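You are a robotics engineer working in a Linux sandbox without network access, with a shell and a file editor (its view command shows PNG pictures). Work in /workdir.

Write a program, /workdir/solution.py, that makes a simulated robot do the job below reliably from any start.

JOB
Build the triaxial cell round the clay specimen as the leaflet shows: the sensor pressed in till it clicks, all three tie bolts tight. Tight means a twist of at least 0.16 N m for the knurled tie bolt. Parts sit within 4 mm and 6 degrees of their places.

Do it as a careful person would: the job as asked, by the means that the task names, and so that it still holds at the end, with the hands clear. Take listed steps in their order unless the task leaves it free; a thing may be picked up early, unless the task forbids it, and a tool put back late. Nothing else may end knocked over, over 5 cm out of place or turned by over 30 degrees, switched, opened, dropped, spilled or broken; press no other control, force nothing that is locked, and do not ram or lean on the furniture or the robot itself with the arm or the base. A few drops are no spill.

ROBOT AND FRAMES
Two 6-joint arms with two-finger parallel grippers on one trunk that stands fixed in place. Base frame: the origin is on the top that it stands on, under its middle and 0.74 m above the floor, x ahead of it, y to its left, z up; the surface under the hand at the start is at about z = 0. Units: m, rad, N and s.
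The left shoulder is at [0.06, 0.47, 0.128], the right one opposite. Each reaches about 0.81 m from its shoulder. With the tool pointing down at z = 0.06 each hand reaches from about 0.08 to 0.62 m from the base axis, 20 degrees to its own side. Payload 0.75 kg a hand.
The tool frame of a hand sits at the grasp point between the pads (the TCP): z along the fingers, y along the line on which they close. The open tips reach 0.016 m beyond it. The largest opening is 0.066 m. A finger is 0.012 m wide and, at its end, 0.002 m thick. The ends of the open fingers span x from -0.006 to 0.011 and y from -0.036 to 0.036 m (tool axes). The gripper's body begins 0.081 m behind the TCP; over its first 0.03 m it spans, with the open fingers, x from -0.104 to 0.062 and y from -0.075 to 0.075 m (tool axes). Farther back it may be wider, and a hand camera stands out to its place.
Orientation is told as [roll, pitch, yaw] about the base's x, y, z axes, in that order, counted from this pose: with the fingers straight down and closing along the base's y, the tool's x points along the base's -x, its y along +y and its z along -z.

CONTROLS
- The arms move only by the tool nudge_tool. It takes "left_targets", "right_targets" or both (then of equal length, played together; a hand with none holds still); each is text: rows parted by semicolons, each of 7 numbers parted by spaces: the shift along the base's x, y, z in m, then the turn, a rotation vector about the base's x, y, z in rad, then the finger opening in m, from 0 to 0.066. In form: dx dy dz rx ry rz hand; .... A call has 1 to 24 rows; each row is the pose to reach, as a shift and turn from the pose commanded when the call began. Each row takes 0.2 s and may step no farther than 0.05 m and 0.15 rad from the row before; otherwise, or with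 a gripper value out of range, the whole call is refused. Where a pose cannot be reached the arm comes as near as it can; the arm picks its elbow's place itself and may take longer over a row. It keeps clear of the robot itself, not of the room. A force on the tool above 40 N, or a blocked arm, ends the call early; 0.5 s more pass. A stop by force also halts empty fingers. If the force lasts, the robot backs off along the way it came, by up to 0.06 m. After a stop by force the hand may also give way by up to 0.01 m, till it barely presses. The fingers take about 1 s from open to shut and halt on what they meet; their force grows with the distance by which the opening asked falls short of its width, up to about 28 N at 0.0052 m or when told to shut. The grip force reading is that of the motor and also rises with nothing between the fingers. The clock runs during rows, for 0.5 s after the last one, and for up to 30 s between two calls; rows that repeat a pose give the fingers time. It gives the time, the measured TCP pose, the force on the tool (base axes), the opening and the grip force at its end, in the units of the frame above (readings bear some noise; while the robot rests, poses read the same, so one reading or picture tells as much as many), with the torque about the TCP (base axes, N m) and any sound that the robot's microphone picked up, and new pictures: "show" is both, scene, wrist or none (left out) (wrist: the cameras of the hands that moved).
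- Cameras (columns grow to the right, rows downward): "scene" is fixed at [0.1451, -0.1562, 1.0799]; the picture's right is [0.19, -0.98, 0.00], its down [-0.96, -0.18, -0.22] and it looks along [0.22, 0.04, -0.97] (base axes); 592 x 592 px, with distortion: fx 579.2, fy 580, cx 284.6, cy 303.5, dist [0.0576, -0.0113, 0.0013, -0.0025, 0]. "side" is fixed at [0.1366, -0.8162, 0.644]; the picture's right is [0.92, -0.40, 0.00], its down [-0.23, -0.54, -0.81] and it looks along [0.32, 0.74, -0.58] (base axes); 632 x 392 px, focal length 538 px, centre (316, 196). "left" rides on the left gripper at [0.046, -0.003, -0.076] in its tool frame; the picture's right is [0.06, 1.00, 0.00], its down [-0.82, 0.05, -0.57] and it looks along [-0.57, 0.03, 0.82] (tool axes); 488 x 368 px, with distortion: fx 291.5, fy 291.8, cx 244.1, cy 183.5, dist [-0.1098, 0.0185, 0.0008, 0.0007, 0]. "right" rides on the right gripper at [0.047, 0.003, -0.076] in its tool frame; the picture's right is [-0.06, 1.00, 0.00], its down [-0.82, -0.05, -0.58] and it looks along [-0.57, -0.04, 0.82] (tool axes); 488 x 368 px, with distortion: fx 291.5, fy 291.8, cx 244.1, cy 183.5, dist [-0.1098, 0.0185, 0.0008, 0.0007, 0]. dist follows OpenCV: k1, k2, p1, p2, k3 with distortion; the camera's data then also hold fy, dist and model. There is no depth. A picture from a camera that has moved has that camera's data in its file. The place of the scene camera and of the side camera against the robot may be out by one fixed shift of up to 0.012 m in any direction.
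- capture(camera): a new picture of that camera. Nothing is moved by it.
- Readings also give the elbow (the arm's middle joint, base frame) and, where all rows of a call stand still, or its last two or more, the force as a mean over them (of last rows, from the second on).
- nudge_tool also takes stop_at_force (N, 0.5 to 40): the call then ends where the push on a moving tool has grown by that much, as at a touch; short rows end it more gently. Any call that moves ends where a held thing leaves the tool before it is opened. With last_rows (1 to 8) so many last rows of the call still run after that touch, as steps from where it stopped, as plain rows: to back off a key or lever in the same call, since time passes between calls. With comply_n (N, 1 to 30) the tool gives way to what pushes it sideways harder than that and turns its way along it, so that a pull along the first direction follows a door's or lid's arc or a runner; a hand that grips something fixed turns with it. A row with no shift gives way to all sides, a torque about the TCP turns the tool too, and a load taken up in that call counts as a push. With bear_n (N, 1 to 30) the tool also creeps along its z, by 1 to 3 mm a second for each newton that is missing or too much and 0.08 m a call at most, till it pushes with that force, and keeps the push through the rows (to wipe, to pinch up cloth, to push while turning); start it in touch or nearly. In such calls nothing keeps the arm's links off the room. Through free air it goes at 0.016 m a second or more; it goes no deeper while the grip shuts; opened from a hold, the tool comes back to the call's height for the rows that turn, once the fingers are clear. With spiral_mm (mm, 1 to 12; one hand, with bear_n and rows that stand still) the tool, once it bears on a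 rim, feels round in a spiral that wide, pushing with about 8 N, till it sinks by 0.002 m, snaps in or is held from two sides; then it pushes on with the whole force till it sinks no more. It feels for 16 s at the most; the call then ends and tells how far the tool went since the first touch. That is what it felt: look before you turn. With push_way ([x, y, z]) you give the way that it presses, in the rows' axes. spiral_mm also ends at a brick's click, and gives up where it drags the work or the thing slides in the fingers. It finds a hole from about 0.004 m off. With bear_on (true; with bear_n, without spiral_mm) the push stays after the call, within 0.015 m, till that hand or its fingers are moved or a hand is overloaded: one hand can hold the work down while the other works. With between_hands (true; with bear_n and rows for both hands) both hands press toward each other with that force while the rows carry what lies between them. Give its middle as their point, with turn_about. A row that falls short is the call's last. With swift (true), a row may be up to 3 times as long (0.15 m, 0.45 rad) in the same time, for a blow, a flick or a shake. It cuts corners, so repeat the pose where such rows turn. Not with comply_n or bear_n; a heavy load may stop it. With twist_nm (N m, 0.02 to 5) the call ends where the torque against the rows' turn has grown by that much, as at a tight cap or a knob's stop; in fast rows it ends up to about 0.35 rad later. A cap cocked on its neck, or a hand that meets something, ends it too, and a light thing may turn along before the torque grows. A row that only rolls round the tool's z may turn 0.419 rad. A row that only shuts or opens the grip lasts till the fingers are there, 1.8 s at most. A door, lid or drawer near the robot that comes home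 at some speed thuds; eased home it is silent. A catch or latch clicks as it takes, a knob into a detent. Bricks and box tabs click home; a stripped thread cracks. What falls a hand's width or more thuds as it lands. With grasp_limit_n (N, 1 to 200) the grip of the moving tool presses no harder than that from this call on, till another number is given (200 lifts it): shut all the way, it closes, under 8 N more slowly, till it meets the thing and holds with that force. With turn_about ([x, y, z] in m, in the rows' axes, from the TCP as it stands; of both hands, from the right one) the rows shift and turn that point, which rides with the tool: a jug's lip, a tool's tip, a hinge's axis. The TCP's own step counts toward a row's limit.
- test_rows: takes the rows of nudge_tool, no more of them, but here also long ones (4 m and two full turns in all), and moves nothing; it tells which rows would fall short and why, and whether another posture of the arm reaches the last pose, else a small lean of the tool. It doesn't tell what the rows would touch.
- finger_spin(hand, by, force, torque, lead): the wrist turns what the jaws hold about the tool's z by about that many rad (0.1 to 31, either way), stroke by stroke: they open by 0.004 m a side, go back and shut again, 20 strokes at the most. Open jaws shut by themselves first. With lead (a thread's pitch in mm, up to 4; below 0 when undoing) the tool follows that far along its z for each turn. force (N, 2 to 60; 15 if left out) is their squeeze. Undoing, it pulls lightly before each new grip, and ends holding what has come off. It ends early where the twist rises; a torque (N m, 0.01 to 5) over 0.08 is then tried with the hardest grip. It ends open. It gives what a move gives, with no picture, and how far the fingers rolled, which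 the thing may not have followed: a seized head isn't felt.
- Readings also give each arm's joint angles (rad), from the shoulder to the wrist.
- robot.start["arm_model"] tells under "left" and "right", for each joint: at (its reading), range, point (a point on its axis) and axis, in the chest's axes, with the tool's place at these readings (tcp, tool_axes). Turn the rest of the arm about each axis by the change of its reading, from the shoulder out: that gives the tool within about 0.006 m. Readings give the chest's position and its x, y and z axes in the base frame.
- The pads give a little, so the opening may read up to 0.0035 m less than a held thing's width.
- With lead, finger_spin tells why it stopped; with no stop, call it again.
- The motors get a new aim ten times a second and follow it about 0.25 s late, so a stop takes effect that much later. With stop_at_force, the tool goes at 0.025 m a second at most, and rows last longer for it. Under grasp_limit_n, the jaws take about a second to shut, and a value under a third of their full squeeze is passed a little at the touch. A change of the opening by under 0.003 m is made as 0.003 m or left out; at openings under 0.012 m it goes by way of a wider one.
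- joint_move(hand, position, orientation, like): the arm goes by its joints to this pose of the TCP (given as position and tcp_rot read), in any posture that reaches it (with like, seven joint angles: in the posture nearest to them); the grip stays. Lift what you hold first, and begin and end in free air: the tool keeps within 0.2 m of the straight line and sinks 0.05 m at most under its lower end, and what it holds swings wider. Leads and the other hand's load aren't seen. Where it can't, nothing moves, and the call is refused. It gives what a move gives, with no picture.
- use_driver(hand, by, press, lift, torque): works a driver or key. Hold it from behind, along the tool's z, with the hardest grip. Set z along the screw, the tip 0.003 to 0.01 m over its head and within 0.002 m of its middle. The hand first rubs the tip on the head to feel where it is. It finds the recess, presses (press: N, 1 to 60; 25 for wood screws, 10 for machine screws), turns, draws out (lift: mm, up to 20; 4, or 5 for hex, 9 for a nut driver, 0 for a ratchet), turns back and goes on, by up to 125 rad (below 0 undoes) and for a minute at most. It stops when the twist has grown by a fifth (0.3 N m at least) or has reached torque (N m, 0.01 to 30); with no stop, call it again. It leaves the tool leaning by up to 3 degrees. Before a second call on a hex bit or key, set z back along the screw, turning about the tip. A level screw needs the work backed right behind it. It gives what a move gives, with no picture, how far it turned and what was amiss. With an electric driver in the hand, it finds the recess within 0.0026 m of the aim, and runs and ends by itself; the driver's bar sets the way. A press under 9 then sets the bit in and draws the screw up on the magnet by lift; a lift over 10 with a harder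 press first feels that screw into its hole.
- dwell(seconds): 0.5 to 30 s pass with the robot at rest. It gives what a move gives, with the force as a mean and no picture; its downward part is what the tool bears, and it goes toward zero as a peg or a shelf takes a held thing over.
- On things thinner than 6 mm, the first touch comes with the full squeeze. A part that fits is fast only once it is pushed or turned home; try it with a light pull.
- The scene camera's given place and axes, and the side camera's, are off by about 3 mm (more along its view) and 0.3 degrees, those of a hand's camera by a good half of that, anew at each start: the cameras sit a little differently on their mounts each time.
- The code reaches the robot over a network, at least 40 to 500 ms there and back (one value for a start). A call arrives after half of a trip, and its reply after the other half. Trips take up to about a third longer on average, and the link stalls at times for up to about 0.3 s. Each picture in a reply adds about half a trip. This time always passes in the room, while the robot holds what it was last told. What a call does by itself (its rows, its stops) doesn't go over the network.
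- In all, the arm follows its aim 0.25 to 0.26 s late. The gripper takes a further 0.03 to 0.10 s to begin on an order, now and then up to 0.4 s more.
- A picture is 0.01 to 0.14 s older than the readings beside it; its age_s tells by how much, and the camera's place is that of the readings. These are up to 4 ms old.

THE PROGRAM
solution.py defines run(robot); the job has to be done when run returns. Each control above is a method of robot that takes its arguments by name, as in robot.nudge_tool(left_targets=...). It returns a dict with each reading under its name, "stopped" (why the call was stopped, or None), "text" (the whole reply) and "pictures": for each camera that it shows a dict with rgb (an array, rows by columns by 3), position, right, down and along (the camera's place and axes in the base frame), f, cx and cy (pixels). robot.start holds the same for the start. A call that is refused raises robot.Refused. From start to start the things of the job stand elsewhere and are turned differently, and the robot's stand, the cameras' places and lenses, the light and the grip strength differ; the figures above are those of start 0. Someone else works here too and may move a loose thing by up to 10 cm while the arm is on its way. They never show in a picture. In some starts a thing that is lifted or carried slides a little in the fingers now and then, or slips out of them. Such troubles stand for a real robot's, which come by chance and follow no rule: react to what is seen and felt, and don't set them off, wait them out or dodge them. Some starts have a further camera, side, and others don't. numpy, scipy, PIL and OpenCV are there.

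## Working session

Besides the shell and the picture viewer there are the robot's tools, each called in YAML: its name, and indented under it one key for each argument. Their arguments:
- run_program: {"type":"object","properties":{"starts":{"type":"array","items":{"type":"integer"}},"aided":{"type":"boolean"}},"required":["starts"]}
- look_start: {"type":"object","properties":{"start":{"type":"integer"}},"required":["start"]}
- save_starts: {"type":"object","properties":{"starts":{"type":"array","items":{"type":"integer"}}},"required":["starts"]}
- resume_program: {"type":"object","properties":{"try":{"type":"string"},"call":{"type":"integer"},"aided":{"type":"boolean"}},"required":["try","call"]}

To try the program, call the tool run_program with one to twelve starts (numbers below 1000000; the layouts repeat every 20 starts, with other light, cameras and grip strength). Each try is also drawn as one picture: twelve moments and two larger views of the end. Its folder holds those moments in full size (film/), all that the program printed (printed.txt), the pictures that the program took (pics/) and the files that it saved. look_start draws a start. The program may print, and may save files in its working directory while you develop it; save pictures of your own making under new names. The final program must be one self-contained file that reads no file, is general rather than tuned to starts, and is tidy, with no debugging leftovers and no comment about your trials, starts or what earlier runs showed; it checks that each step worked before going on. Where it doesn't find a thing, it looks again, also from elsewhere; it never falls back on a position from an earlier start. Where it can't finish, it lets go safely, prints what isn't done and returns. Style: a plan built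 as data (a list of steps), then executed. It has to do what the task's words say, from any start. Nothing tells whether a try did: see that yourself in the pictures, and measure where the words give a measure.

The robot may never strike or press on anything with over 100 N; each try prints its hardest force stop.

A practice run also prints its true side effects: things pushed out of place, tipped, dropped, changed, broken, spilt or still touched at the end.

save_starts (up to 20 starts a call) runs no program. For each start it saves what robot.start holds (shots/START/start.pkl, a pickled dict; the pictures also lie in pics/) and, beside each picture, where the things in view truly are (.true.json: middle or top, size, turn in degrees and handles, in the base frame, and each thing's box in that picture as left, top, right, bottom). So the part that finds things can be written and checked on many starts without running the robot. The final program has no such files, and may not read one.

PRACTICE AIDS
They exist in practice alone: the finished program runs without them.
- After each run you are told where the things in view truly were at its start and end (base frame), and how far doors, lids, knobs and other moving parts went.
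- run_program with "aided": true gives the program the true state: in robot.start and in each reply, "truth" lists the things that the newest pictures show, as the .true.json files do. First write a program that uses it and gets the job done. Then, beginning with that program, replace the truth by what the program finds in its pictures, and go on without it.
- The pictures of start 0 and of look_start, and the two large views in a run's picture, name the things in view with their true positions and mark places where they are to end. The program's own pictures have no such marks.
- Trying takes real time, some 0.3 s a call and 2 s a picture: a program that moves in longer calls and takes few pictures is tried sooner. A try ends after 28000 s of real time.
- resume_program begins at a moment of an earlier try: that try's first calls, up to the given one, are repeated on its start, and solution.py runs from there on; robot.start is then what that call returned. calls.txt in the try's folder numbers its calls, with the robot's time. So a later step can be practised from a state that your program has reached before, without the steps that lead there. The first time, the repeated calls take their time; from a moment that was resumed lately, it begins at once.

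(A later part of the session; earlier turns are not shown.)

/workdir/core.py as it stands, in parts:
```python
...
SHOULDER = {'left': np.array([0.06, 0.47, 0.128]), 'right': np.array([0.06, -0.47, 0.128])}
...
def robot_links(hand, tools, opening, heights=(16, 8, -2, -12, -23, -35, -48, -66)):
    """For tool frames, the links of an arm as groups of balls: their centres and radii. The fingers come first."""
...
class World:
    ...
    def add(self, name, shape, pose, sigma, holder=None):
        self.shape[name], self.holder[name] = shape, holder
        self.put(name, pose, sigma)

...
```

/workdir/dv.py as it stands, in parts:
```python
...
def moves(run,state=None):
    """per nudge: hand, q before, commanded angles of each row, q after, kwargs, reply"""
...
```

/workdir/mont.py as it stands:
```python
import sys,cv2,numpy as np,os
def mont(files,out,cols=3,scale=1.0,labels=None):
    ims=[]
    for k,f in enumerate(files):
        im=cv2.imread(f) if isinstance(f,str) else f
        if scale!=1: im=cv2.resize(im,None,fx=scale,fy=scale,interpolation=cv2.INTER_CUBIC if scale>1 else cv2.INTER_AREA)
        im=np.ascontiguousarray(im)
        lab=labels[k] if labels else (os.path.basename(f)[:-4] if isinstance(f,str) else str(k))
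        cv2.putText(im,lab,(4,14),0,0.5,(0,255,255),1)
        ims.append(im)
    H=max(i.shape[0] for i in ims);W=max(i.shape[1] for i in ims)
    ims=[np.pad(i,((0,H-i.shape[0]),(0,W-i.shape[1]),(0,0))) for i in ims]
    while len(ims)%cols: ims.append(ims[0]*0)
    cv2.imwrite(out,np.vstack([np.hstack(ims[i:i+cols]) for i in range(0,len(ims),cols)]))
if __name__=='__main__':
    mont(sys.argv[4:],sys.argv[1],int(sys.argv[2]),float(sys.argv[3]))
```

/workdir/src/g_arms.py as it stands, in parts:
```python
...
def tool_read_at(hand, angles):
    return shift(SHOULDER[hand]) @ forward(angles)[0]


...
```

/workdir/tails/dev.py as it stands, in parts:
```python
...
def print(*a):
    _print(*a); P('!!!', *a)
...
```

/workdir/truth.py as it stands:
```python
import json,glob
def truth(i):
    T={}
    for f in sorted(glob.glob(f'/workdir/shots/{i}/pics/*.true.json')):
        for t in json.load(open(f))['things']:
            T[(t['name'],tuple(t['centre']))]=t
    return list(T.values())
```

```bash
cd /workdir; sed -n '/STEP 0 /,/STEP 1 /p' runs/030_start428/dev.txt | grep -v "look .* ok: .*sr  $" | cut -c1-120 | head -120; sed -n '/STEP 4 /,/STEP 6 /p' runs/030_start424/dev.txt | cut -c1-120
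```

```text
STEP 0 press in sensor call 48 cpu 26 mem 249
  49 look scene ok: be hd cy sr s1 s2 cp te rm b1 b2 b3  
TAKE sensor right cost 2.7 o45 [78.4 30.8]
  51 move r 27 rows t=160 miss [-0.6  0.3  4.4] 
  52 look right ok: sr cp te  
  53 move r 4 rows t=164 miss [0.5 0.4 0. ] 
  54 look right ok: sr cp te  
  55 move r 4 rows t=166 miss [ 0.4  0.6 -0.1] tz 0.09 
  56 look right ok: sr cp te  
  57 grip r 0 -> 22.0 28.2 
  58 move r 6 rows t=171 miss [ 0.7  0.1 -2.5] tz -0.09 
  59 look right ok: sr cp te  
     offset sensor [183.4 -95.7  34.6] lean 90.3 
     in hand vs plan [ -0.3  -0.3   0.9  -2.2 -14.    1.3]
  61 move l 30 rows t=180 miss [0.9 0.5 1.8] 
  63 move r 36 rows t=192 miss [ 0.1 -1.7 -1.8] 
  64 look right ok: be sr cp te  
  65 look left ok: be cy sr te  
     offset sensor [-0.  -0.9 36.9] lean 0.3 
  66 move r 2 rows t=195 miss [ 1.1  0.3 -0.9] 
  67 look right ok: be sr cp te  
  68 look left ok: be cy sr te  
     offset sensor [ 0.8  0.2 25.4] lean 0.4 
  69 move r 2 rows t=198 miss [0.5 1.5 0.2] 
  70 move r 1 rows t=200 miss [-0.9  0.2 -0.4] 
  71 look right ok: be sr cp te  
  72 look left ok: be cy sr te  
     offset sensor [-1.2  0.6 16.4] lean 0.1 
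     LOWER
  73 move r 4 rows t=203 miss [ 1.8  2.2 11.9] tz 0.16 
  74 look right ok: be sr cp te  
  75 look left ok: be cy sr te  
     offset sensor [ 2.3  3.4 10.4] lean 1.1 
  76 move r 1 rows t=205 miss [-0.6 -0.  -2.5] tz -0.16 
  77 move r 1 rows t=207 miss [-0.1  0.7 -2.7] 
  78 move r 1 rows t=209 miss [-0.3 -0.3  0.3] 
  79 look right ok: be sr cp te  
  80 look left ok: be cy sr te  
     offset sensor [-0.7 -0.5 17.4] lean 0.3 
  81 move r 4 rows t=212 miss [ 3.7  2.3 10.8] tz 0.12 
  82 look right ok: be sr cp te  
  83 look left ok: be cy sr te  
     offset sensor [-1.4  0.2  9.8] lean 6.7 
  84 move r 1 rows t=215 miss [ 0.6  2.5 -0.4] tz -0.15 
  85 move r 2 rows t=216 miss [1.1 1.1 0.1] 
  86 move r 1 rows t=218 miss [-0.3  0.5 -1. ] 
  87 look right ok: be sr cp te  
  88 look left ok: be cy sr te  
     offset sensor [-0.9  0.5 17.1] lean 0.2 
  89 move r 4 rows t=221 miss [ 2.4  2.4 13.5] tz 0.12 
  90 look right ok: be sr cp te  
  91 look left ok: be cy sr te  
     offset sensor [ 4.1  3.8 11.8] lean 0.7 
  92 move r 1 rows t=224 miss [0.1 0.4 4.1] tz 0.18 
  93 move r 1 rows t=225 miss [-1.4  1.5  0.5] 
  94 move r 1 rows t=227 miss [-0.4 -0.4  0. ] 
  95 look right ok: be sr cp te  
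  96 look left ok: be cy sr te  
     offset sensor [-5.5 -2.4 17.3] lean 4.3 
  97 move r 2 rows t=230 miss [ 0.1 -0.2  0.8] 
  98 look right ok: be hd sr cp te  
  99 look left ok: be cy sr te  
     offset sensor [ 0.1 -0.1 17.5] lean 0.2 
  100 move r 4 rows t=233 miss [-1.5  2.4 14.8] tz 0.58 
  101 look right ok: be hd sr cp te  
  102 look left ok: be cy sr te  
     offset sensor [-1.2  2.7 13. ] lean 1.0 
  103 move r 1 rows t=236 miss [ 1.  -0.6 -2.6] tz -0.11 
  104 move r 1 rows t=238 miss [-0.2  0.3 -0.5] 
  105 look right ok: be hd sr cp te  
  106 look left ok: be cy sr te  
     offset sensor [-0.6  0.3 16.4] lean 0.2 
  107 move r 4 rows t=241 miss [-1.6  2.2 14.4] tz 0.51 
  108 look right ok: be hd sr cp te  
  109 look left ok: be cy sr te  
     offset sensor [-1.5  3.  12.7] lean 0.9 
  110 move r 1 rows t=243 miss [ 1.  -1.1 -0.2] tz 0.15 
  111 move r 1 rows t=245 miss [ 0.3 -0.3  2.4] 
  112 look right ok: be hd sr cp te  
  113 look left ok: be cy sr te  
     offset sensor [ 0.2 -0.3 19.4] lean 0.1 
  114 move r 3 rows t=248 miss [-0.   1.5  7.1] tz 0.10 
  115 look right ok: be hd sr cp te  
  116 look left ok: be cy sr te  
     offset sensor [-0.3  2.3 12.2] lean 0.5 
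  117 move r 1 rows t=251 miss [-0.7 -1.  -2.1] tz 0.15 
  118 move r 1 rows t=252 miss [-0.9 -0.2 -1.5] 
  119 move r 1 rows t=254 miss [ 0.1  0.  -0. ] 
  120 look right ok: be hd sr cp te  
  121 look left ok: be cy sr te  
     offset sensor [-0.3 -0.1 16.7] lean 0.0 
  122 move r 4 rows t=257 miss [-1.1  1.9 14.2] tz 0.92 
  123 look right ok: be hd sr cp te  
  124 look left ok: be cy sr te  
     offset sensor [-0.7  2.1 12.7] lean 0.9 
  125 move r 1 rows t=260 miss [ 0.8 -0.7 -2.5] tz -0.27 
  126 move r 1 rows t=261 miss [-0.4 -0.4 -1.6] 
  127 look right ok: be hd sr cp te  
  128 look left ok: be cy sr te  
     offset sensor [-1.1 -0.3 15. ] lean 0.3 
  129 move r 4 rows t=264 miss [-1.8  1.3 14.8] tz 0.47 
  130 look right ok: be hd sr cp te  
  131 look left ok: be cy sr te  
     offset sensor [-1.5  1.8 13.3] lean 0.9 
  132 move r 1 rows t=267 miss [ 0.7 -1.  -2.9] tz 0.07 
  133 move r 1 rows t=268 miss [-0.1  0.7 -0.6] 
  134 look right ok: be hd sr cp te  
  135 look left ok: be cy sr te  
     offset sensor [-0.5  0.9 16.7] lean 0.1 
!!! press in sensor: the sensor does not go down on its seat
  136 move r 1 rows t=271 miss [ 0.4 -0.5 -0.2] tz -0.05 
  137 move r 2 rows t=273 miss [ 0.9  0.2 -0.1] tz -0.06 
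  138 look scene ok: be hd cy sr s1 s2 cp te rm b1 b2 b3  
!!! press in sensor: the sensor cannot be set down the way it is held
  139 move r 1 rows t=275 miss [-0.1 -0.  -0.2] tz -0.12 
  140 move l 10 rows t=279 miss [-2.4  0.9 -2.4] 
  142 move r 33 rows t=288 miss [ 0.1 -1.1  3.8] 
  143 look right ok: sr cp te  
  144 look left ok: sr b1  
     offset sensor [182.2 -97.1  52.5] lean 91.0 
STEP 4 stack cap call 216 cpu 54 mem 296
  217 look scene ok: be hd sr cp te rm b1 b2 b3  
TAKE cap right cost 2.0 o57 [156.1 -22.5]
  219 move r 24 rows t=450 miss [0.7 1.3 1.9] 
  220 look right ok: cp te  
  221 move r 6 rows t=453 miss [-0.8 -0.5  1.2] 
  222 look right ok: cp te  
  223 move r 1 rows t=456 miss [-0.2 -1.   0.5] 
  224 move r 3 rows t=458 miss [0.3 0.  0.9] tz 0.06 
  225 look right ok: cp te  
  226 grip r 0 -> 33.2 33.1 
  227 move r 5 rows t=462 miss [-0.1  2.  -0.3] tz -0.06 
  228 look right ok: cp te  
     offset cap [-142.8  174.4  -77.3] lean 0.5 
     in hand vs plan [ 0.  -0.1 -0.1 -1.3 -2.3 -3.4]
  229 move l 2 rows t=465 miss [ 0.6  0.8 -0.1] 
  230 move r 17 rows t=471 miss [-0.3 -0.1 -1.1] 
  231 look right ok: be sr cp te  
  232 look left ok: be cy sr s2 cp rm  
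     offset cap [-0.6 -0.3 28.7] lean 0.7 
  233 move r 2 rows t=474 miss [ 0.4  0.1 -0.9] 
  234 look right ok: be sr cp te  
  235 look left ok: be cy sr rm  
     offset cap [-0.2  0.5 17.2] lean 0.3 
  236 move r 2 rows t=477 miss [0.4 0.9 0.4] 
  237 look right ok: be sr cp te  
  238 look left ok: be cy sr cp rm  
     offset cap [-0.2  1.1  7.8] lean 0.1 
     LOWER
  239 move r 2 rows t=480 miss [-0.   0.3  0.8] tz -0.02 
  240 look right ok: be sr cp te  
  241 look left ok: be cy sr rm  
     offset cap [0.1 0.3 1.5] lean 0.2 
  242 grip r 49 -> 49.2 0.0 
  243 move r 8 rows t=486 miss [-0.2  1.2 -1.2] 
  244 look right ok: be sr cp te  
  245 look left ok: be cy sr cp rm b1 b2  
     offset cap [-0.   0.3  0.7] lean 0.6 
STEP 5 fit tube call 246 cpu 62 mem 296
  247 look scene ok: be hd te rm b1 b2 b3  
TAKE tube right cost 1.0 o66 [ 2.8 22.6]
  249 move l 23 rows t=498 miss [-0.7  0.1  1.2] 
  251 move r 14 rows t=505 miss [-1.1  0.4  1.5] 
  252 look right ok: hd te  
  253 move r 4 rows t=508 miss [-0.3 -0.4 -0.2] 
  254 look right ok: hd te  
  255 move r 4 rows t=511 miss [ 0.3 -1.  -0. ] tz -0.04 
  256 look right ok: te  
  257 grip r 0 -> 57.8 33.0 
  258 move r 6 rows t=516 miss [-0.3 -0.9 -1.4] tz -0.01 
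  259 look right ok: hd te  
     offset tube [-66.2 183.6  25. ] lean 0.1 
     in hand vs plan [ 0.8  1.  -0.1  2.6 -2.6  0.5]
  261 move l 27 rows t=525 miss [-1.   1.3  0.8] 
  262 move r 17 rows t=530 miss [-0.2  1.2 -2.2] 
  263 look right ok: hd te rm  
  264 look left ok: be cy sr te rm b1  
     offset tube [ -0.2   1.4 143.5] lean 0.3 
  265 move r 2 rows t=533 miss [ 0.7  0.1 -0.7] 
  266 look right ok: hd te rm  
  267 look left ok: be cy sr te rm b1  
     offset tube [  0.4  -0.3 132.9] lean 0.5 
  268 move r 11 rows t=538 miss [ 0.4 -0.7  0.9] 
  269 look right ok: te rm  
  270 look left ok: be sr te rm b1  
     offset tube [ 0.5 -0.4 61.1] lean 0.1 
  271 move r 7 rows t=542 miss [-0.5 -0.5  0.6] 
  272 look right ok: be te rm  
  273 look left ok: be sr te rm b1  
     offset tube [-1.1 -0.7 14. ] lean 0.3 
     LOWER
  274 move r 4 rows t=546 miss [ 0.5 -0.4  2.4] tz 0.00 
  275 look right ok: be te rm  
  276 look left ok: be sr te rm b1  
     offset tube [ 0.4 -0.6  0.8] lean 0.1 
  277 grip r 66 -> 66.0 0.0 
  278 move r 8 rows t=551 miss [0.9 0.8 0.8] 
  279 look right ok: be hd te rm  
  280 look left ok: be sr te rm b1  
     offset tube [ 0.2 -0.9  0.1] lean 0.3 
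STEP 6 fit head call 281 cpu 67 mem 296
```

```bash
cd /workdir; cat > t32.py <<'EOF'
from dv import *
np.set_printoptions(precision=2)
def near(h,q):
    tool=tool_read_at(h,q)[None];L=robot_links(h,tool,0.05);out=[]
    for c,r in L[:6]:
        c=c[0];d=norm((c-SHOULDER[h])[:,:2],axis=1)-r;k=d.argmin();out.append((int(d[k]*1000),int(c[k,2]*1000)))
    return out,norm((tool[0,:3,3]-SHOULDER[h])[:2])*1000
ok=[]
for run in sorted(r.split('/')[1] for p in('025','026','027','028','030') for r in glob.glob(f'runs/{p}_*')):
    for n,h,q0,C,q1,kw,r in moves(run):
        if 'out of reach' in r['text']:
            print(run,n,h,q1,*near(h,q1),r['text'].partition('out of reach')[2].partition('\n')[0][40:120])
        elif C[-1][2]>2.35: ok.append((min(d for d,z in near(h,C[-1])[0][2:]),run,n,C[-1],near(h,C[-1])))
ok.sort(key=lambda o:o[0])
seen=set()
for o in ok:
    if o[1] not in seen: print(*o);seen.add(o[1])
    if len(seen)>12: break
EOF
python3 t32.py
```

```text
025_start213 55 right [ 0.9  -0.53  2.8   0.09  0.64 -0.28] [(147, 69), (134, 88), (119, 116), (94, 96), (175, 155), (86, 223)] 174.64721333520959 4 (row 4: the arm would meet the robot's body; short by 0.007 m and 0.0 rad)
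030_start422 393 right [ 2.   -0.22  2.7  -0.71  1.16 -0.62] [(190, 54), (104, 97), (80, 127), (147, 143), (142, 72), (116, 139)] 167.53178448826216 6 (row 6: the arm would meet the robot's body; short by 0.008 m and 0.0 rad)
030_start422 404 right [ 2.05 -0.39  2.6  -0.51  1.3  -0.8 ] [(182, 66), (102, 151), (81, 168), (143, 178), (157, 126), (120, 185)] 157.38856643363232 22 (row 22: the arm would meet the robot's body; short by 0.005 m and 0.017 rad)
030_start422 413 right [ 2.08 -0.38  2.62 -0.53  1.28  2.38] [(98, 144), (179, 60), (77, 161), (153, 116), (118, 211), (116, 178)] 154.59283153273867 3 (row 3: the arm would meet the robot's body; short by 0.013 m and 0.0 rad)
030_start422 422 right [ 2.18 -0.27  2.58 -0.53  1.36 -0.49] [(178, 72), (99, 127), (89, 153), (133, 172), (176, 105), (129, 170)] 154.024458206934 11 (row 11: the arm would meet the robot's body; short by 0.003 m and 0.087 rad)
030_start422 429 right [ 2.25 -0.14  2.55 -0.55  1.4   2.65] [(105, 125), (179, 66), (97, 146), (171, 92), (119, 205), (140, 156)] 154.80401794775037 19 (row 19: the arm would meet the robot's body; short by 0.005 m and 0.052 rad)
030_start422 438 right [ 2.09 -0.38  2.61 -0.52  1.29 -0.76] [(179, 62), (98, 146), (77, 163), (138, 174), (155, 120), (117, 180)] 154.14023908241842 2 (row 2: the arm would meet the robot's body; short by 0.005 m and 0.0 rad)
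030_start422 447 right [ 2.06 -0.41  2.59 -0.49  1.32  2.35] [(100, 155), (180, 70), (80, 172), (158, 148), (118, 221), (119, 190)] 155.16000279379708 17 (row 17: the arm would meet the robot's body; short by 0.004 m and 0.035 rad)
030_start423 123 left [-0.22 -0.12  2.6  -0.55  1.07  2.48] [(122, 97), (199, 11), (104, 115), (181, 69), (139, 162), (144, 131)] 174.7285734098129 3 (row 3: the arm would meet the robot's body; short by 0.009 m and 0.0 rad)
030_start423 134 left [-1.35 -0.16  2.57  0.39  1.13 -2.56] [(182, 24), (112, 92), (106, 124), (186, 101), (120, 169), (146, 143)] 161.41536039472655 6 (row 6: the arm would meet the robot's body; short by 0.003 m and 0.0 rad)
030_start432 505 right [ 0.52 -0.48  2.81  0.66  0.69 -1.47] [(179, 83), (122, 87), (99, 115), (119, 86), (169, 163), (90, 215)] 191.6315400861694 8 (row 8: the arm would meet the robot's body; short by 0.004 m and 0.0 rad)
030_start432 515 right [ 0.48 -0.56  2.8   0.6   0.79  1.68] [(112, 99), (173, 78), (89, 128), (165, 145), (74, 107), (84, 228)] 182.84829665948226 6 (row 6: the arm would meet the robot's body; short by 0.007 m and 0.0 rad)
55 030_start432 529 [ 0.11 -0.8   2.55  0.48  1.41 -1.59] ([(159, 179), (79, 199), (55, 227), (105, 198), (130, 276), (79, 327)], np.float64(152.9630323816433))
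69 025_start213 58 [ 0.86 -0.81  2.67  0.07  1.04 -0.28] ([(133, 137), (118, 155), (102, 184), (78, 164), (158, 223), (69, 291)], np.float64(159.11864600081068))
70 027_start306 410 [ 0.8  -0.85  2.41 -0.66  1.14  1.  ] ([(152, 265), (190, 262), (121, 291), (131, 255), (166, 350), (70, 375)], np.float64(228.00160453441958))
73 030_start425 528 [-0.67 -0.81  2.63  1.36  1.32 -1.8 ] ([(208, 249), (157, 246), (114, 261), (154, 246), (141, 330), (73, 304)], np.float64(243.32166560481562))
77 030_start422 436 [ 2.09 -0.4   2.61 -0.52  1.3  -0.76] ([(181, 65), (98, 148), (77, 165), (138, 176), (155, 123), (117, 182)], np.float64(155.39525910787802))
90 027_start319 1169 [ 0.24 -0.73  2.57  0.46  1.06 -1.14] ([(186, 183), (130, 183), (105, 211), (126, 183), (172, 262), (90, 312)], np.float64(201.98281227923042))
96 028_start406 438 [ 0.95 -0.75  2.37 -0.78  1.29  1.32] ([(149, 266), (208, 264), (117, 291), (148, 256), (174, 352), (96, 374)], np.float64(231.778896326881))
99 025_start206 475 [ 0.94 -0.74  2.35 -0.77  1.29  1.31] ([(150, 268), (210, 266), (119, 293), (149, 258), (176, 354), (99, 377)], np.float64(232.94686202437913))
99 027_start316 47 [ 1.03 -0.5   2.75 -0.89  0.51  1.37] ([(179, 112), (214, 112), (151, 139), (155, 107), (200, 197), (99, 232)], np.float64(251.17102344734406))
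99 028_start416 48 [ 1.03 -0.5   2.75 -0.89  0.52  1.38] ([(178, 112), (214, 111), (150, 139), (155, 107), (199, 197), (99, 231)], np.float64(250.47725232659928))
100 026_start303 955 [ 0.18 -0.72  2.47  0.07  1.08 -0.13] ([(167, 203), (162, 205), (144, 233), (117, 210), (195, 275), (100, 339)], np.float64(203.81440107259735))
101 025_start216 47 [ 1.04 -0.49  2.74 -0.91  0.52  1.4 ] ([(180, 112), (216, 112), (151, 139), (157, 107), (201, 197), (101, 231)], np.float64(252.03932475610995))
105 030_start423 125 [-0.22 -0.13  2.6  -0.55  1.07  2.48] ([(123, 98), (201, 13), (105, 116), (182, 71), (140, 164), (145, 133)], np.float64(176.6117425529451))
```

```bash
cd /workdir; ls; wc -l src/*; cat build.py; cat mk
```

```text
arm.pkl
ba.pkl
ba.py
build.py
core.py
dev.txt
dk
dl
dv.py
ed1.py
ed2.py
ed3.py
ed4.py
ed5.py
ed6.py
ed7.py
ed8.py
ed9.py
fit_fric.py
fit_q.py
kin.py
mk
mont.py
old
pics
plot.py
rp.py
runs
shapefit.py
shots
sim.py
solution.py
src
start0
sub.py
t.py
t10.py
t11.py
t12.py
t13.py
t14.py
t15.py
t16.py
t17.py
t18.py
t19.py
t2.py
t20.py
t21.py
t22.py
t23.py
t24.py
t25.py
t26.py
t27.py
t28.py
t29.py
t3.py
t30.py
t31.py
t32.py
t4.py
t5.py
t6.py
t7.py
t8.py
t9.py
t_b.py
t_e.py
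t_f.py
t_fric.py
t_h.py
t_hand.py
t_k.py
t_k2.py
t_k3.py
t_m.py
t_p.py
t_r.py
t_s.py
t_s2.py
t_tr.py
t_x.py
tails
truth.py
v
vis0.py
   168 src/a_geometry.py
   207 src/b_shapes.py
   254 src/c_view.py
   151 src/d_world.py
   225 src/e_eyes.py
   244 src/f_planner.py
   178 src/g_arms.py
   547 src/h_job.py
  1974 total
"""build.py [dev-tail.py]: joins src/* into solution.py"""
import sys,glob
src=''.join(open(f).read() for f in sorted(glob.glob('/workdir/src/[a-z]_*.py')))
open('/workdir/core.py','w').write(src)
for f in sys.argv[1:]: src+='\n\n'+open(f).read()
open('/workdir/solution.py','w').write(src)
compile(src,'solution.py','exec')
#!/bin/bash
# ./mk "dict(...)" [tail]
echo "CFG = ${1:-dict()}" > tails/cfg.py; python3 build.py tails/log.py tails/cfg.py tails/dev.py $2
```

```bash
cd /workdir; cat src/h_job.py
```

```text
# ---------------------------------------------------------------- the plan

# The seat is given in the frame of what the part is on; the approach lists the offsets through which it comes in.
Step = namedtuple('Step', 'work part on seat approach')


def plan():
    """The steps of the leaflet. All three bolts are started before the first is made tight."""
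    def step(work, part, seat, approach=(), on='base'):
        return Step(work, part, on, shift(seat * MM), np.reshape(approach, (-1, 3)) * MM)

    bolts = [(f'bolt {k + 1}', insert, level(bearing(insert))) for k, insert in enumerate(INSERTS)]
    return [step('press in', 'sensor', PORT + 18 * Z, [26 * Z, 17 * Z]),
            step('stack', 'stone 1', PEDESTAL_TOP * Z, [18 * Z, 8 * Z]),
            step('stack', 'clay', 50 * Z, [18 * Z, 8 * Z]),
            step('stack', 'stone 2', 120 * Z, [18 * Z, 8 * Z]),
            step('stack', 'cap', 128 * Z, [18 * Z, 8 * Z]),
            step('fit', 'tube', GASKET_TOP * Z, [134 * Z, 60 * Z, 13 * Z]),
            step('fit', 'head', 150 * Z, [22 * Z, 13 * Z]),
            *[step('start', bolt, insert - 4 * Z, [out * outward + 11 * Z for out in (24, 17, 8, 0)])
              for bolt, insert, outward in bolts],
            *[step('tighten', bolt, insert - 10 * Z) for bolt, insert, _ in bolts],
            step('fit', 'ram', -6 * Z, [60 * Z, 49 * Z], on='head')]


# ---------------------------------------------------------------- getting about and searching

# Where each hand looks at first: the point (mirrored for the right hand), the heading and the tilt in degrees.
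SWEEP = [('base', 0, 10), ('base', 50, -10), ('base', -50, 0), ((0.48, 0.12), 0, 0), ((0.52, 0.38), 20, 0),
         ((0.28, 0.42), 80, -15), ((0.16, 0.24), -70, -15), ((0.15, 0.05), -20, -10)]
SURVEY_HEIGHT = 0.23


class Rover:
    """Takes the arms about the table, and keeps track of where the parts are."""

    def __init__(self, robot):
        self.world = World(robot.start)
        self.arms, self.planner = Arms(robot, self.world), Planner(self.world)
        self.eyes = Eyes(self.world, self.arms)

    def travel(self, hand, route):
        stopped = self.arms.drive(hand, route)
        if stopped:
            raise Trouble(f'the {hand} arm was stopped on its way: {stopped}')

    def park(self, hand):
        goal = from_polar(hand, [0.6 * np.sign(SHOULDER[hand][1]), 0.24, 0.3, 0, 0, 0])
        if gap(self.world.tool(hand), goal)[0] > 0.02:
            self.go(hand, goal, may_park=False)

    def go(self, hand, goal, may_park=True):
        """Goes to a frame by a clear way. If there is none the other arm leaves, and a narrower way will do."""
        try:
            route = self.planner.route(hand, goal)
        except Trouble:
            if may_park:
                self.park(OTHER[hand])
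                return self.go(hand, goal, may_park=False)
            route = self.planner.route(hand, goal, 0.4 * WAY_MARGIN)
        self.travel(hand, route)

    def make_room(self, hand, tools):
        """Sends the other arm away if this one would come near it at these frames."""
        (centres, radii), (others, sizes) = self.planner.balls(hand, tools), self.planner.balls(OTHER[hand])
        if (cdist(centres, others) - radii[:, None] - sizes).min() < ARM_MARGIN + WAY_MARGIN:
            self.park(OTHER[hand])

    def lend_eye(self, hand, target, tools):
        """Has the other hand watch a point from the side, clear of this arm's frames. Gives the cameras to use."""
        helper, planner = OTHER[hand], self.planner
        busy = planner.balls(hand, np.vstack([tools, self.world.tool(hand)[None]]))
        options = planner.viewpoints(helper, target, (0.15, 0.19, 0.24, 0.3, 0.37))
        sights = (options @ self.world.value[helper, 'lens'])[:, :3, 3] - target
        own = (tools[-1] @ self.world.value[hand, 'lens'])[:3, 3] - target
        alike = (sights @ own / norm(sights, axis=1) / norm(own)) ** 2
        rays = target + np.linspace(0.2, 1, 9)[:, None, None] * sights
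        room = (cdist(rays.reshape(-1, 3), busy[0]) - busy[1]).min(1).reshape(9, len(sights))
        screened = (room.min(0) < 12 * MM) + 0.7 * (self.world.solids().distance(rays).min(0) < 5 * MM)
        far_from_now = joint_length(self.world.angles_for(helper, options) - self.world.angles[helper])
        costs = (5 * norm(sights, axis=1) + 1.5 * alike + 2 * screened + 0.7 * far_from_now
                 + 1.5 * np.abs(sights[:, 2] / norm(sights, axis=1) - 0.5))
        with suppress(Trouble):
            self.travel(helper, planner.route(helper, planner.first_clear(helper, options, costs, busy)))
            return [hand, helper]
        self.make_room(hand, tools)
        return [hand]

    def look_at(self, hand, target, heading, tilt, distances=(0.3, 0.36, 0.42)):
        """A picture of a point from high up, as nearly with that heading and tilt as can be; None if out of reach."""
        tools = self.planner.viewpoints(hand, target, distances, SURVEY_HEIGHT)
        _, _, height, headings, tilts, _ = to_polar(hand, tools).T
        costs = np.abs(headings - np.radians(heading)) + 2 * np.abs(tilts - np.radians(tilt)) + 4 * height
        with suppress(Trouble):
            self.go(hand, self.planner.first_clear(hand, tools, costs, None))
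            return self.eyes.look(hand)

    def find(self, name, views, ways, hints=()):
        """Finds a part in pictures; with the rack come the bolts that stand in it."""
        if self.eyes.find(name, views, ways, hints) and name == 'rack':
            for k, socket in enumerate(BOLT_SOCKETS):
                pose = self.world.pose('rack') @ shift(np.r_[socket, RACK_TOP] * MM)
                self.world.add(f'bolt {k + 1}', BOLT, pose, spread([4, 4, 0.3], [5, 5, 0]))
                for view in self.eyes.recall(views):
                    self.eyes.track(view, f'bolt {k + 1}')

    def search(self, name, views, ways, hints=()):
        """Looks for a part from one place after another, first round the hints, till a close look bears a find out."""
        places = list(table_grid(0.2, (0.13, -0.45), (0.6, 0.4)))
        if hints:
            near = hints[0][:3, 3] * (X + Y)
            places = [near, near] + sorted(places, key=lambda place: norm(place - near))
        for attempt, place in enumerate(places):
            if name not in self.world.shape:
                self.find(name, views, ways, hints if attempt < 4 else ())
            found = name in self.world.shape
            place = carry(self.world.pose(name), SHAPES[name].spots[0].point)[0] if found else place
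            hand = min(HANDS, key=lambda hand: norm(place - SHOULDER[hand]))
            view = self.look_at(hand, place, (0, 60, -60)[attempt % 3], -10, (0.24, 0.3, 0.36))
            if view:
                views.append(view)
                if found and self.eyes.evidence(view, name, self.world.pose(name))[0] > 0.05:
                    return
            self.world.forget(name)
        raise Trouble(f'the {name} is nowhere to be seen')

    def survey(self):
        """Finds all parts, and learns the errors of both arms from what their cameras show."""
        world = self.world
        for hand in HANDS:
            self.arms.anchor(hand)
            self.park(hand)
        views = [self.eyes.view('scene')]
        wanted = ['leaflet'] + [name for name in SHAPES if name != 'leaflet' and SHAPES[name] is not BOLT]
        for name in wanted:
            if name not in FAINT:
                self.find(name, views, [name == 'sensor'])
        if 'base' not in world.shape:
            self.search('base', views, [False])
        for hand in HANDS:
            side = np.sign(SHOULDER[hand][1])
            for point, heading, tilt in SWEEP:
                target = world.pose('base')[:3, 3] if point == 'base' else np.array([point[0], side * point[1], 0.02])
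                views += filter(None, [self.look_at(hand, target, side * heading, tilt)])
        for name in wanted:
            if name not in world.shape:
                self.find(name, views, [name == 'sensor'])
        for name in wanted[1:]:
            votes = [self.eyes.evidence(view, name, world.pose(name))[0]
                     for view in self.eyes.recall(views) if name in world.shape]
            if sum(votes) < 0.8 and not (name == 'rack' and votes):
                self.search(name, views, [name == 'sensor'])

    def find_again(self, name, hints=()):
        """For a part that is not where it was thought to be."""
        hints = [self.world.pose(name), *hints]
        self.world.forget(name)
        ways = [False, True] if name.split()[0] in LONG_PARTS else [False]
        self.search(name, [self.eyes.look('scene')], ways, hints)
        self.world.loosen(name, resting_spread(self.world.pose(name), 1.5, 25))

    def check_table(self):
        """Finds those loose parts again that have gone missing from the pictures."""
        self.eyes.look('scene')
        for name in SHAPES:
            loose = name not in SCENERY and not self.world.holder[name]
            if loose and (name not in self.world.shape or self.eyes.missed[name] > 2):
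                self.find_again(name)


# ---------------------------------------------------------------- the job

ATTEMPTS = 6
# How far past its seat a part is aimed, and how far aside and above it may then seem to be. A seat that centres the
# part allows more; a part of the stack is only just set down, so as not to drag those below it.
Landing = namedtuple('Landing', 'beyond aside proud')
LANDINGS = {work: Landing(*np.array(millimetres) * MM) for work, millimetres in {
    'stack': (-0.5, 1.3, 1.7), 'fit': (1.5, 5, 1.2), 'press in': (1.5, 3.5, 4), 'start': (1.5, 5, 1.5),
    'put down': (1.5, 5, 2)}.items()}
TABLE_APPROACH = np.outer([LIFT, LIFT - 4 * MM], Z)
THREAD_LEAD = 1 * MM / (2 * np.pi)
FREE_TURN, FULL_TURN, MOST_TURN = 34, 40, 62       # rad; a started bolt has about six turns to go
SHORT_STROKE, PROOF_TURN = 0.75, 3.5


class Job(Rover):
    """Carries the steps out. Seats are passed on as functions, since each picture refines them."""

    def __init__(self, robot):
        super().__init__(robot)
        self.busy, self.width = None, 0        # the hand that is round a part, and the part's width there
        self.origin = {}                       # where each part was taken from
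        self.fast = set()                      # the parts that no longer come out of their seats
        self.turned = Counter()                # how far each bolt has been turned
        self.works = {'stack': self.stand, 'fit': self.stand, 'press in': self.press_in,
                      'start': self.start, 'tighten': self.tighten}

    # ---- taking and letting go

    def holds(self):
        return abs(self.world.opening[self.busy] - self.width) < 4 * MM

    def see(self, name, cameras):
        """Looks with these cameras; says whether one of them shows the part."""
        return any([self.eyes.look(camera).seen[name] for camera in cameras])

    def see_held(self, name, cameras, moved=CREEP):
        """Measures how a part sits in the hand."""
        if not self.holds():
            raise Trouble(f'the {name} has left the hand')
        self.world.loosen(name, moved, self.world.pads(name))
        self.see(name, cameras)

    def is_fast(self, name):
        """Whether a held part is fast in its seat: the sensor once it has clicked, a bolt if it stays at a light pull."""
        world, arms, hand = self.world, self.arms, self.busy
        if SHAPES[name] is SENSOR and ('snap' in arms.heard or 'click' in arms.heard):
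            self.fast.add(name)
        if SHAPES[name] is BOLT:
            before = world.tool(hand)
            arms.line(hand, shift(7 * MM * Z) @ before, 0.003, free=False)
            if self.holds() and (world.tool(hand) - before)[2, 3] < 3.5 * MM:
                self.fast.add(name)
                arms.line(hand, before, 0.003, free=False)
        return name in self.fast

    def reach_for(self, name, choice):
        """Brings the open fingers round a part, looking on the way."""
        world, arms, hand, shape = self.world, self.arms, choice.hand, SHAPES[name]
        above_part = axis_ends(shape)[1, 2] - shape.grip.height + 14 * MM

        def backed_off(distance):
            return world.pose(name) @ choice.grasp @ shift(-distance * Z)

        self.make_room(hand, np.array([backed_off(0), backed_off(STAND_OFF), shift(LIFT * Z) @ backed_off(0)]))
        self.planner.tried[hand].append(backed_off(0))
        arms.jaws[hand] = choice.opening
        self.go(hand, backed_off(STAND_OFF))
        self.busy, self.width, expected = hand, choice.width, world.pose(name)
        for distance, then in ((STAND_OFF, above_part), (above_part, 0), (0, None)):
            if self.eyes.look(hand).seen[name] is False or gap(expected, world.pose(name))[0] > 12 * MM:
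                raise Trouble(f'the {name} is not where it was')
            if distance < STAND_OFF:
                arms.settle(hand, backed_off(distance), 1.2 * MM, free=distance > 0)
            if then is not None and arms.line(hand, backed_off(then), free=then > 0):
                raise Trouble(f'the hand was stopped on its way to the {name}')

    def shut(self, name):
        self.arms.grip(self.busy, 0, grasp_limit_n=SHAPES[name].grip.squeeze)
        if not self.holds():
            raise Trouble(f'the fingers have missed the {name}')

    def take(self, step, choice):
        name, hand = step.part, choice.hand
        self.reach_for(name, choice)
        self.shut(name)
        if name not in self.origin or not self.is_near_seat(step):
            self.origin[name] = self.world.pose(name)
        self.world.grasp(name, hand)
        if self.is_near_seat(step):
            self.back_out(step)
        else:
            self.arms.line(hand, shift(LIFT * Z) @ self.world.tool(hand), free=False)
        self.see_held(name, [hand], GIVE)

    def withdraw(self):
        """Draws the open hand back along its fingers, as far as the arm gets."""
        hand, self.busy = self.busy, None
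        tools = self.world.tool(hand) @ shift(-np.linspace(0, STAND_OFF, 15)[:, None] * Z)
        self.arms.line(hand, tools[np.cumprod(self.planner.ease(hand, tools[1:]) > -0.02).sum()])
        self.arms.jaws[hand] = WIDE_OPEN

    def let_go(self, name):
        self.world.hand_over(name, None)
        self.arms.grip(self.busy, release_opening(SHAPES[name]))
        self.world.loosen(name, spread(0.7, [12, 12, 5]))
        self.world.loosen('base', SHOVE / 3)
        self.withdraw()

    # ---- bringing a part to a seat

    def seat(self, step):
        """Where a part is to go. A bolt comes in lined up with its slot in the head plate."""
        seat = self.world.pose(step.on) @ step.seat
        if step.work == 'start':
            way = min(carry(inv(seat) @ self.world.pose('head'), SLOTS * MM), key=lambda way: norm(way[:2]))
            seat = seat @ exp6(np.r_[0 * Z, np.cross(Z, way / norm(way))])
        return seat

    def approach(self, step):
        return step.approach @ self.world.pose(step.on)[:3, :3].T

    def misses(self, name, pose):
        """How far the lower and the upper end of a part are from where a pose has them."""
        ends = axis_ends(SHAPES[name])
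        return carry(self.world.pose(name), ends) - carry(pose, ends)

    def is_near_seat(self, step):
        ways = np.vstack([self.approach(step), 0 * Z])
        return norm(self.misses(step.part, self.seat(step))[0] - ways, axis=1).min() < 40 * MM

    def tool_for(self, name, pose):
        return pose @ inv(self.world.value[name])

    def hover(self, name, seat, way, cameras, within=1.2 * MM):
        """Holds a part at an offset from its seat, correcting by what the cameras show."""
        for _ in range(3):
            ends = carry(self.world.value[name], axis_ends(SHAPES[name]))
            self.arms.settle(self.busy, self.tool_for(name, shift(way) @ seat()), within, ends)
            self.see_held(name, cameras)
            miss = stray(self.misses(name, shift(way) @ seat()))
            if miss < 1.2 * within:
                return
        if miss > 3.5 * MM:
            raise Trouble(f'the {name} cannot be held true to its seat')

    def bring(self, name, seat, approach):
        """Carries a held part through the offsets of its approach. Gives the cameras that watch it there."""
        tools = self.tool_for(name, shift(np.vstack([approach, 0 * Z])) @ seat())
        cameras = self.lend_eye(self.busy, seat()[:3, 3] + approach[0, 2] / 2.5 * Z, tools)
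        above = shift(12 * MM * Z) @ tools[0]
        self.go(self.busy, above if self.planner.ease(self.busy, above) > 0.02 else tools[0])
        self.see_held(name, cameras)
        for k, way in enumerate(approach):
            if self.eyes.missed['base'] > 2:
                raise Trouble('the base is not where it was')
            self.hover(name, seat, way, cameras, (1.2 if k else 2.5) * MM)
        return cameras

    def lower(self, name, seat, hover, cameras, work):
        """Lowers a part till it stands on its seat. If it lands beside it, it is lifted and lowered anew."""
        beyond, aside, proud = LANDINGS[work]
        for attempt in range(8):
            above = self.misses(name, seat())[:, 2].min()
            for height in [*np.arange(above - 14 * MM, 4 * MM, -14 * MM), -beyond]:
                self.arms.line(self.busy, self.tool_for(name, shift(height * Z) @ seat()), 0.005, free=False)
                if self.misses(name, seat())[:, 2].min() > height + 6 * MM:
                    break
            self.see_held(name, cameras)
            misses, eased_by = self.misses(name, seat()), 0.15 * MM * attempt
            above, twisted = misses[:, 2].min(), abs(log6(inv(seat()) @ self.world.pose(name))[5])
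            centred = norm(misses[0, :2]) < aside + eased_by and twisted * BOLT_CIRCLE < 1.4 + eased_by / MM
            if centred and above < proud + 0.3 * beyond:
                return
            if centred and above < proud + 4 * MM and beyond < 4 * MM:
                beyond = min(beyond + above - proud / 2, 5 * MM)
                continue
            if self.is_fast(name):
                return
            rise = hover[2] - self.misses(name, seat())[:, 2].min()
            self.arms.line(self.busy, shift(rise * Z) @ self.world.tool(self.busy), free=False)
            self.hover(name, seat, hover, cameras)
            beyond = LANDINGS[work].beyond
        raise Trouble(f'the {name} does not go down on its seat')

    def back_out(self, step):
        """Takes a held part back through the offsets of its approach."""
        if self.is_fast(step.part):
            self.let_go(step.part)
            raise Trouble(f'the {step.part} is already fast in its seat')
        ways = np.vstack([self.approach(step), 0 * Z])
        now = self.misses(step.part, self.seat(step))[0]
        start = self.world.tool(self.busy)
        nearest = norm(ways - now, axis=1).argmin()
        for way in ways[:min(nearest + 1, len(ways) - 1)][::-1]:
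            self.arms.line(self.busy, shift(way - ways[nearest] + (ways[nearest] - now) * Z) @ start, 0.007, free=False)

    def put_down(self, name, spot):
        """Sets a held part down away from the cell."""
        cameras = self.bring(name, lambda: spot, TABLE_APPROACH)
        self.lower(name, lambda: spot, TABLE_APPROACH[-1], cameras, 'put down')
        self.let_go(name)
        self.see(name, cameras)

    def fetch(self, step, turning=0):
        """Takes a part, by way of the table if no one grasp will do, and holds it over its seat."""
        name, planner, world = step.part, self.planner, self.world
        task = self.seat(step), self.approach(step), turning
        for stopovers in range(2 * (not world.in_hand(name))):
            endings = planner.endings(name, world.pose(name), *task)
            choice = planner.choose(name, world.pose(name), endings)
            if choice.cost < np.inf:
                self.take(step, choice)
                break
            if stopovers:
                raise Trouble(f'no hand can bring the {name} to its place')
            choice, spot = planner.stopover(name, endings)
            self.take(step, choice)
            self.put_down(name, spot)
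        turned = planner.best_turn(name, *task)

        def seat():
            return self.seat(step) @ turned

        return seat, self.bring(name, seat, task[1])

    # ---- the kinds of work

    def stand(self, step):
        name = step.part
        seat, cameras = self.fetch(step)
        self.lower(name, seat, step.approach[-1], cameras, step.work)
        self.let_go(name)
        if not self.see(name, cameras):
            raise Trouble(f'the {name} is not to be seen on its seat')
        if norm(self.misses(name, seat())[0]) > 2.7 * MM or gap(seat(), self.world.pose(name))[1] > 0.07:
            raise Trouble(f'the {name} does not sit true')
        self.world.hand_over(name, 'base')

    def press_in(self, step):
        """Presses the sensor into its port, harder each time, till it clicks."""
        name, forces = step.part, [15, 19, 23]
        if name not in self.fast:
            seat, cameras = self.fetch(step)
            self.lower(name, seat, step.approach[-1], cameras, step.work)
            while not self.is_fast(name):
                if not forces:
                    raise Trouble(f'the {name} has not clicked')
                self.arms.push(self.busy, -forces.pop(0) * Z, self.world.pose(name)[:3, 3])
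                self.world.loosen('base', SHOVE)
                self.see_held(name, cameras, GIVE)
            self.let_go(name)
            self.see(name, cameras)
        self.world.hand_over(name, 'base')

    def pin(self, step):
        """A bolt whose thread has caught stands on the axis of its insert."""
        world = self.world
        height = (inv(world.pose('base')) @ world.pose(step.part))[2, 3]
        world.add(step.part, BOLT, shift(step.seat[:3, 3] * (X + Y) + height * Z), spread([0.3, 0.3, 2], [2, 2, 0]), 'base')
        world.loosen('base', SHOVE)
        world.loosen('head', spread([0.5, 0.5, 0.1], [2, 2, 15]))

    def start(self, step):
        """Puts a bolt in and turns it till its thread has caught, which a light pull tells."""
        name, world, arms = step.part, self.world, self.arms
        if name in self.fast:
            return self.pin(step)
        seat, cameras = self.fetch(step, turning=2)
        hand = self.busy
        for _ in range(3):
            self.lower(name, seat, step.approach[-1], cameras, step.work)
            axis, grasp = seat(), inv(seat()) @ world.tool(hand)
            angle = self.planner.swing(hand, name, axis, grasp, 2.5)
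            arms.circle(hand, shift(-2 * MM * Z) @ axis, grasp, -angle, free=False)
            caught = self.is_fast(name)
            if caught:
                self.pin(step)
                arms.grip(hand, release_opening(BOLT))
            arms.circle(hand, shift(3 * MM * Z) @ axis, rigid(turn(Z, -angle)) @ grasp, angle, free=caught)
            if caught:
                self.withdraw()
                if self.see(name, cameras):
                    return
                self.fast.remove(name)
                raise Trouble(f'the {name} does not stand in its insert')
            self.see_held(name, cameras)
        raise Trouble(f'the thread of the {name} does not catch')

    def stroke(self, name, grasp, angle):
        """Grips a bolt, turns it, lets go and swings back. Gives the angle that the hand went through."""
        world, arms, hand = self.world, self.arms, self.busy
        arms.settle(hand, world.pose(name) @ grasp, 1.2 * MM)
        self.shut(name)
        axis = world.pose(name)
        arms.circle(hand, axis, grasp, -angle, free=False)
        strayed = norm((world.tool(hand) @ inv(grasp) - axis)[:2, 3])
        arms.grip(hand, release_opening(BOLT))
        made = angle / 2 - wrap(bearing((inv(axis) @ world.tool(hand))[:3, 1]) - bearing(grasp[:3, 1]) + angle / 2)
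        arms.circle(hand, axis, rigid(turn(Z, -made)) @ grasp, made, 0.021)
        world.loosen(name, spread([0, 0, 0.2 + 0.15 * made], 0))
        world.loosen('base', SHOVE * max(1, strayed / (2 * MM)))
        return made

    def tighten(self, step):
        """Runs a bolt down in long strokes and ends with short ones, since long slipping would drag the base.

        It is tight once it is down and sinks no more: the fingers then slip, which takes about twice the twist asked.
        """
        name, world, history = step.part, self.world, []
        self.pin(step)
        choice, arc = self.planner.choose_for_turning(name, self.seat(step))
        tools = world.pose(name) @ rigid(turn(Z, np.linspace(-arc, 0, 10))) @ choice.grasp
        cameras = self.lend_eye(choice.hand, carry(world.pose(name), BOLT.grip.floor * Z)[0], tools)
        self.reach_for(name, choice)
        while self.turned[name] < MOST_TURN:
            angle = min(arc, max(FREE_TURN - self.turned[name], SHORT_STROKE))
            made = self.stroke(name, choice.grasp, angle)
            self.turned[name] += made
            if made < 0.15 or not self.see(name, cameras):
                raise Trouble(f'the {name} cannot be followed on its way down')
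            height = self.misses(name, self.seat(step))[0, 2]
            history.append((self.turned[name], height))
            earlier = [before for turned, before in history if turned < self.turned[name] - PROOF_TURN]
            at_rest = earlier and earlier[-1] - height < 0.4 * THREAD_LEAD * PROOF_TURN
            if at_rest and self.turned[name] > FULL_TURN and height < 4 * MM:
                return self.withdraw()
        raise Trouble(f'the {name} does not get tight')

    # ---- trying again

    def recover(self, step, put_back):
        """After trouble, gets the hand clear. A part that is still held is backed out, and put back if asked."""
        name, world, hand = step.part, self.world, self.busy
        if world.in_hand(name) and self.holds():
            if self.is_near_seat(step):
                self.back_out(step)
            if put_back:
                self.put_down(name, self.origin[name])
            return
        if world.in_hand(name):
            world.hand_over(name, None)
        if hand:
            self.arms.grip(hand, release_opening(SHAPES[name]))
            self.withdraw()
        if step.work != 'tighten':
            self.find_again(name, [self.origin.get(name, world.pose(name)), self.seat(step)])

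    def carry_out(self, step):
        """Says whether the step could be done. If not, the hands end empty."""
        for attempt in range(ATTEMPTS):
            try:
                if attempt:
                    self.recover(step, put_back=attempt % 2 == 0)
                self.check_table()
                self.works[step.work](step)
                return True
            except Trouble as trouble:
                print(f'{step.work} {step.part}: {trouble}')
        with suppress(Trouble):
            self.recover(step, put_back=True)
        return False


def run(robot):
    job, steps = Job(robot), plan()
    try:
        job.survey()
        while steps and job.carry_out(steps[0]):
            steps.pop(0)
        for hand in HANDS:
            job.park(hand)
    except Trouble as trouble:
        print(trouble)
    print('Not done: ' + ', '.join(f'{step.work} {step.part}' for step in steps) if steps else 'The cell is built.')
```

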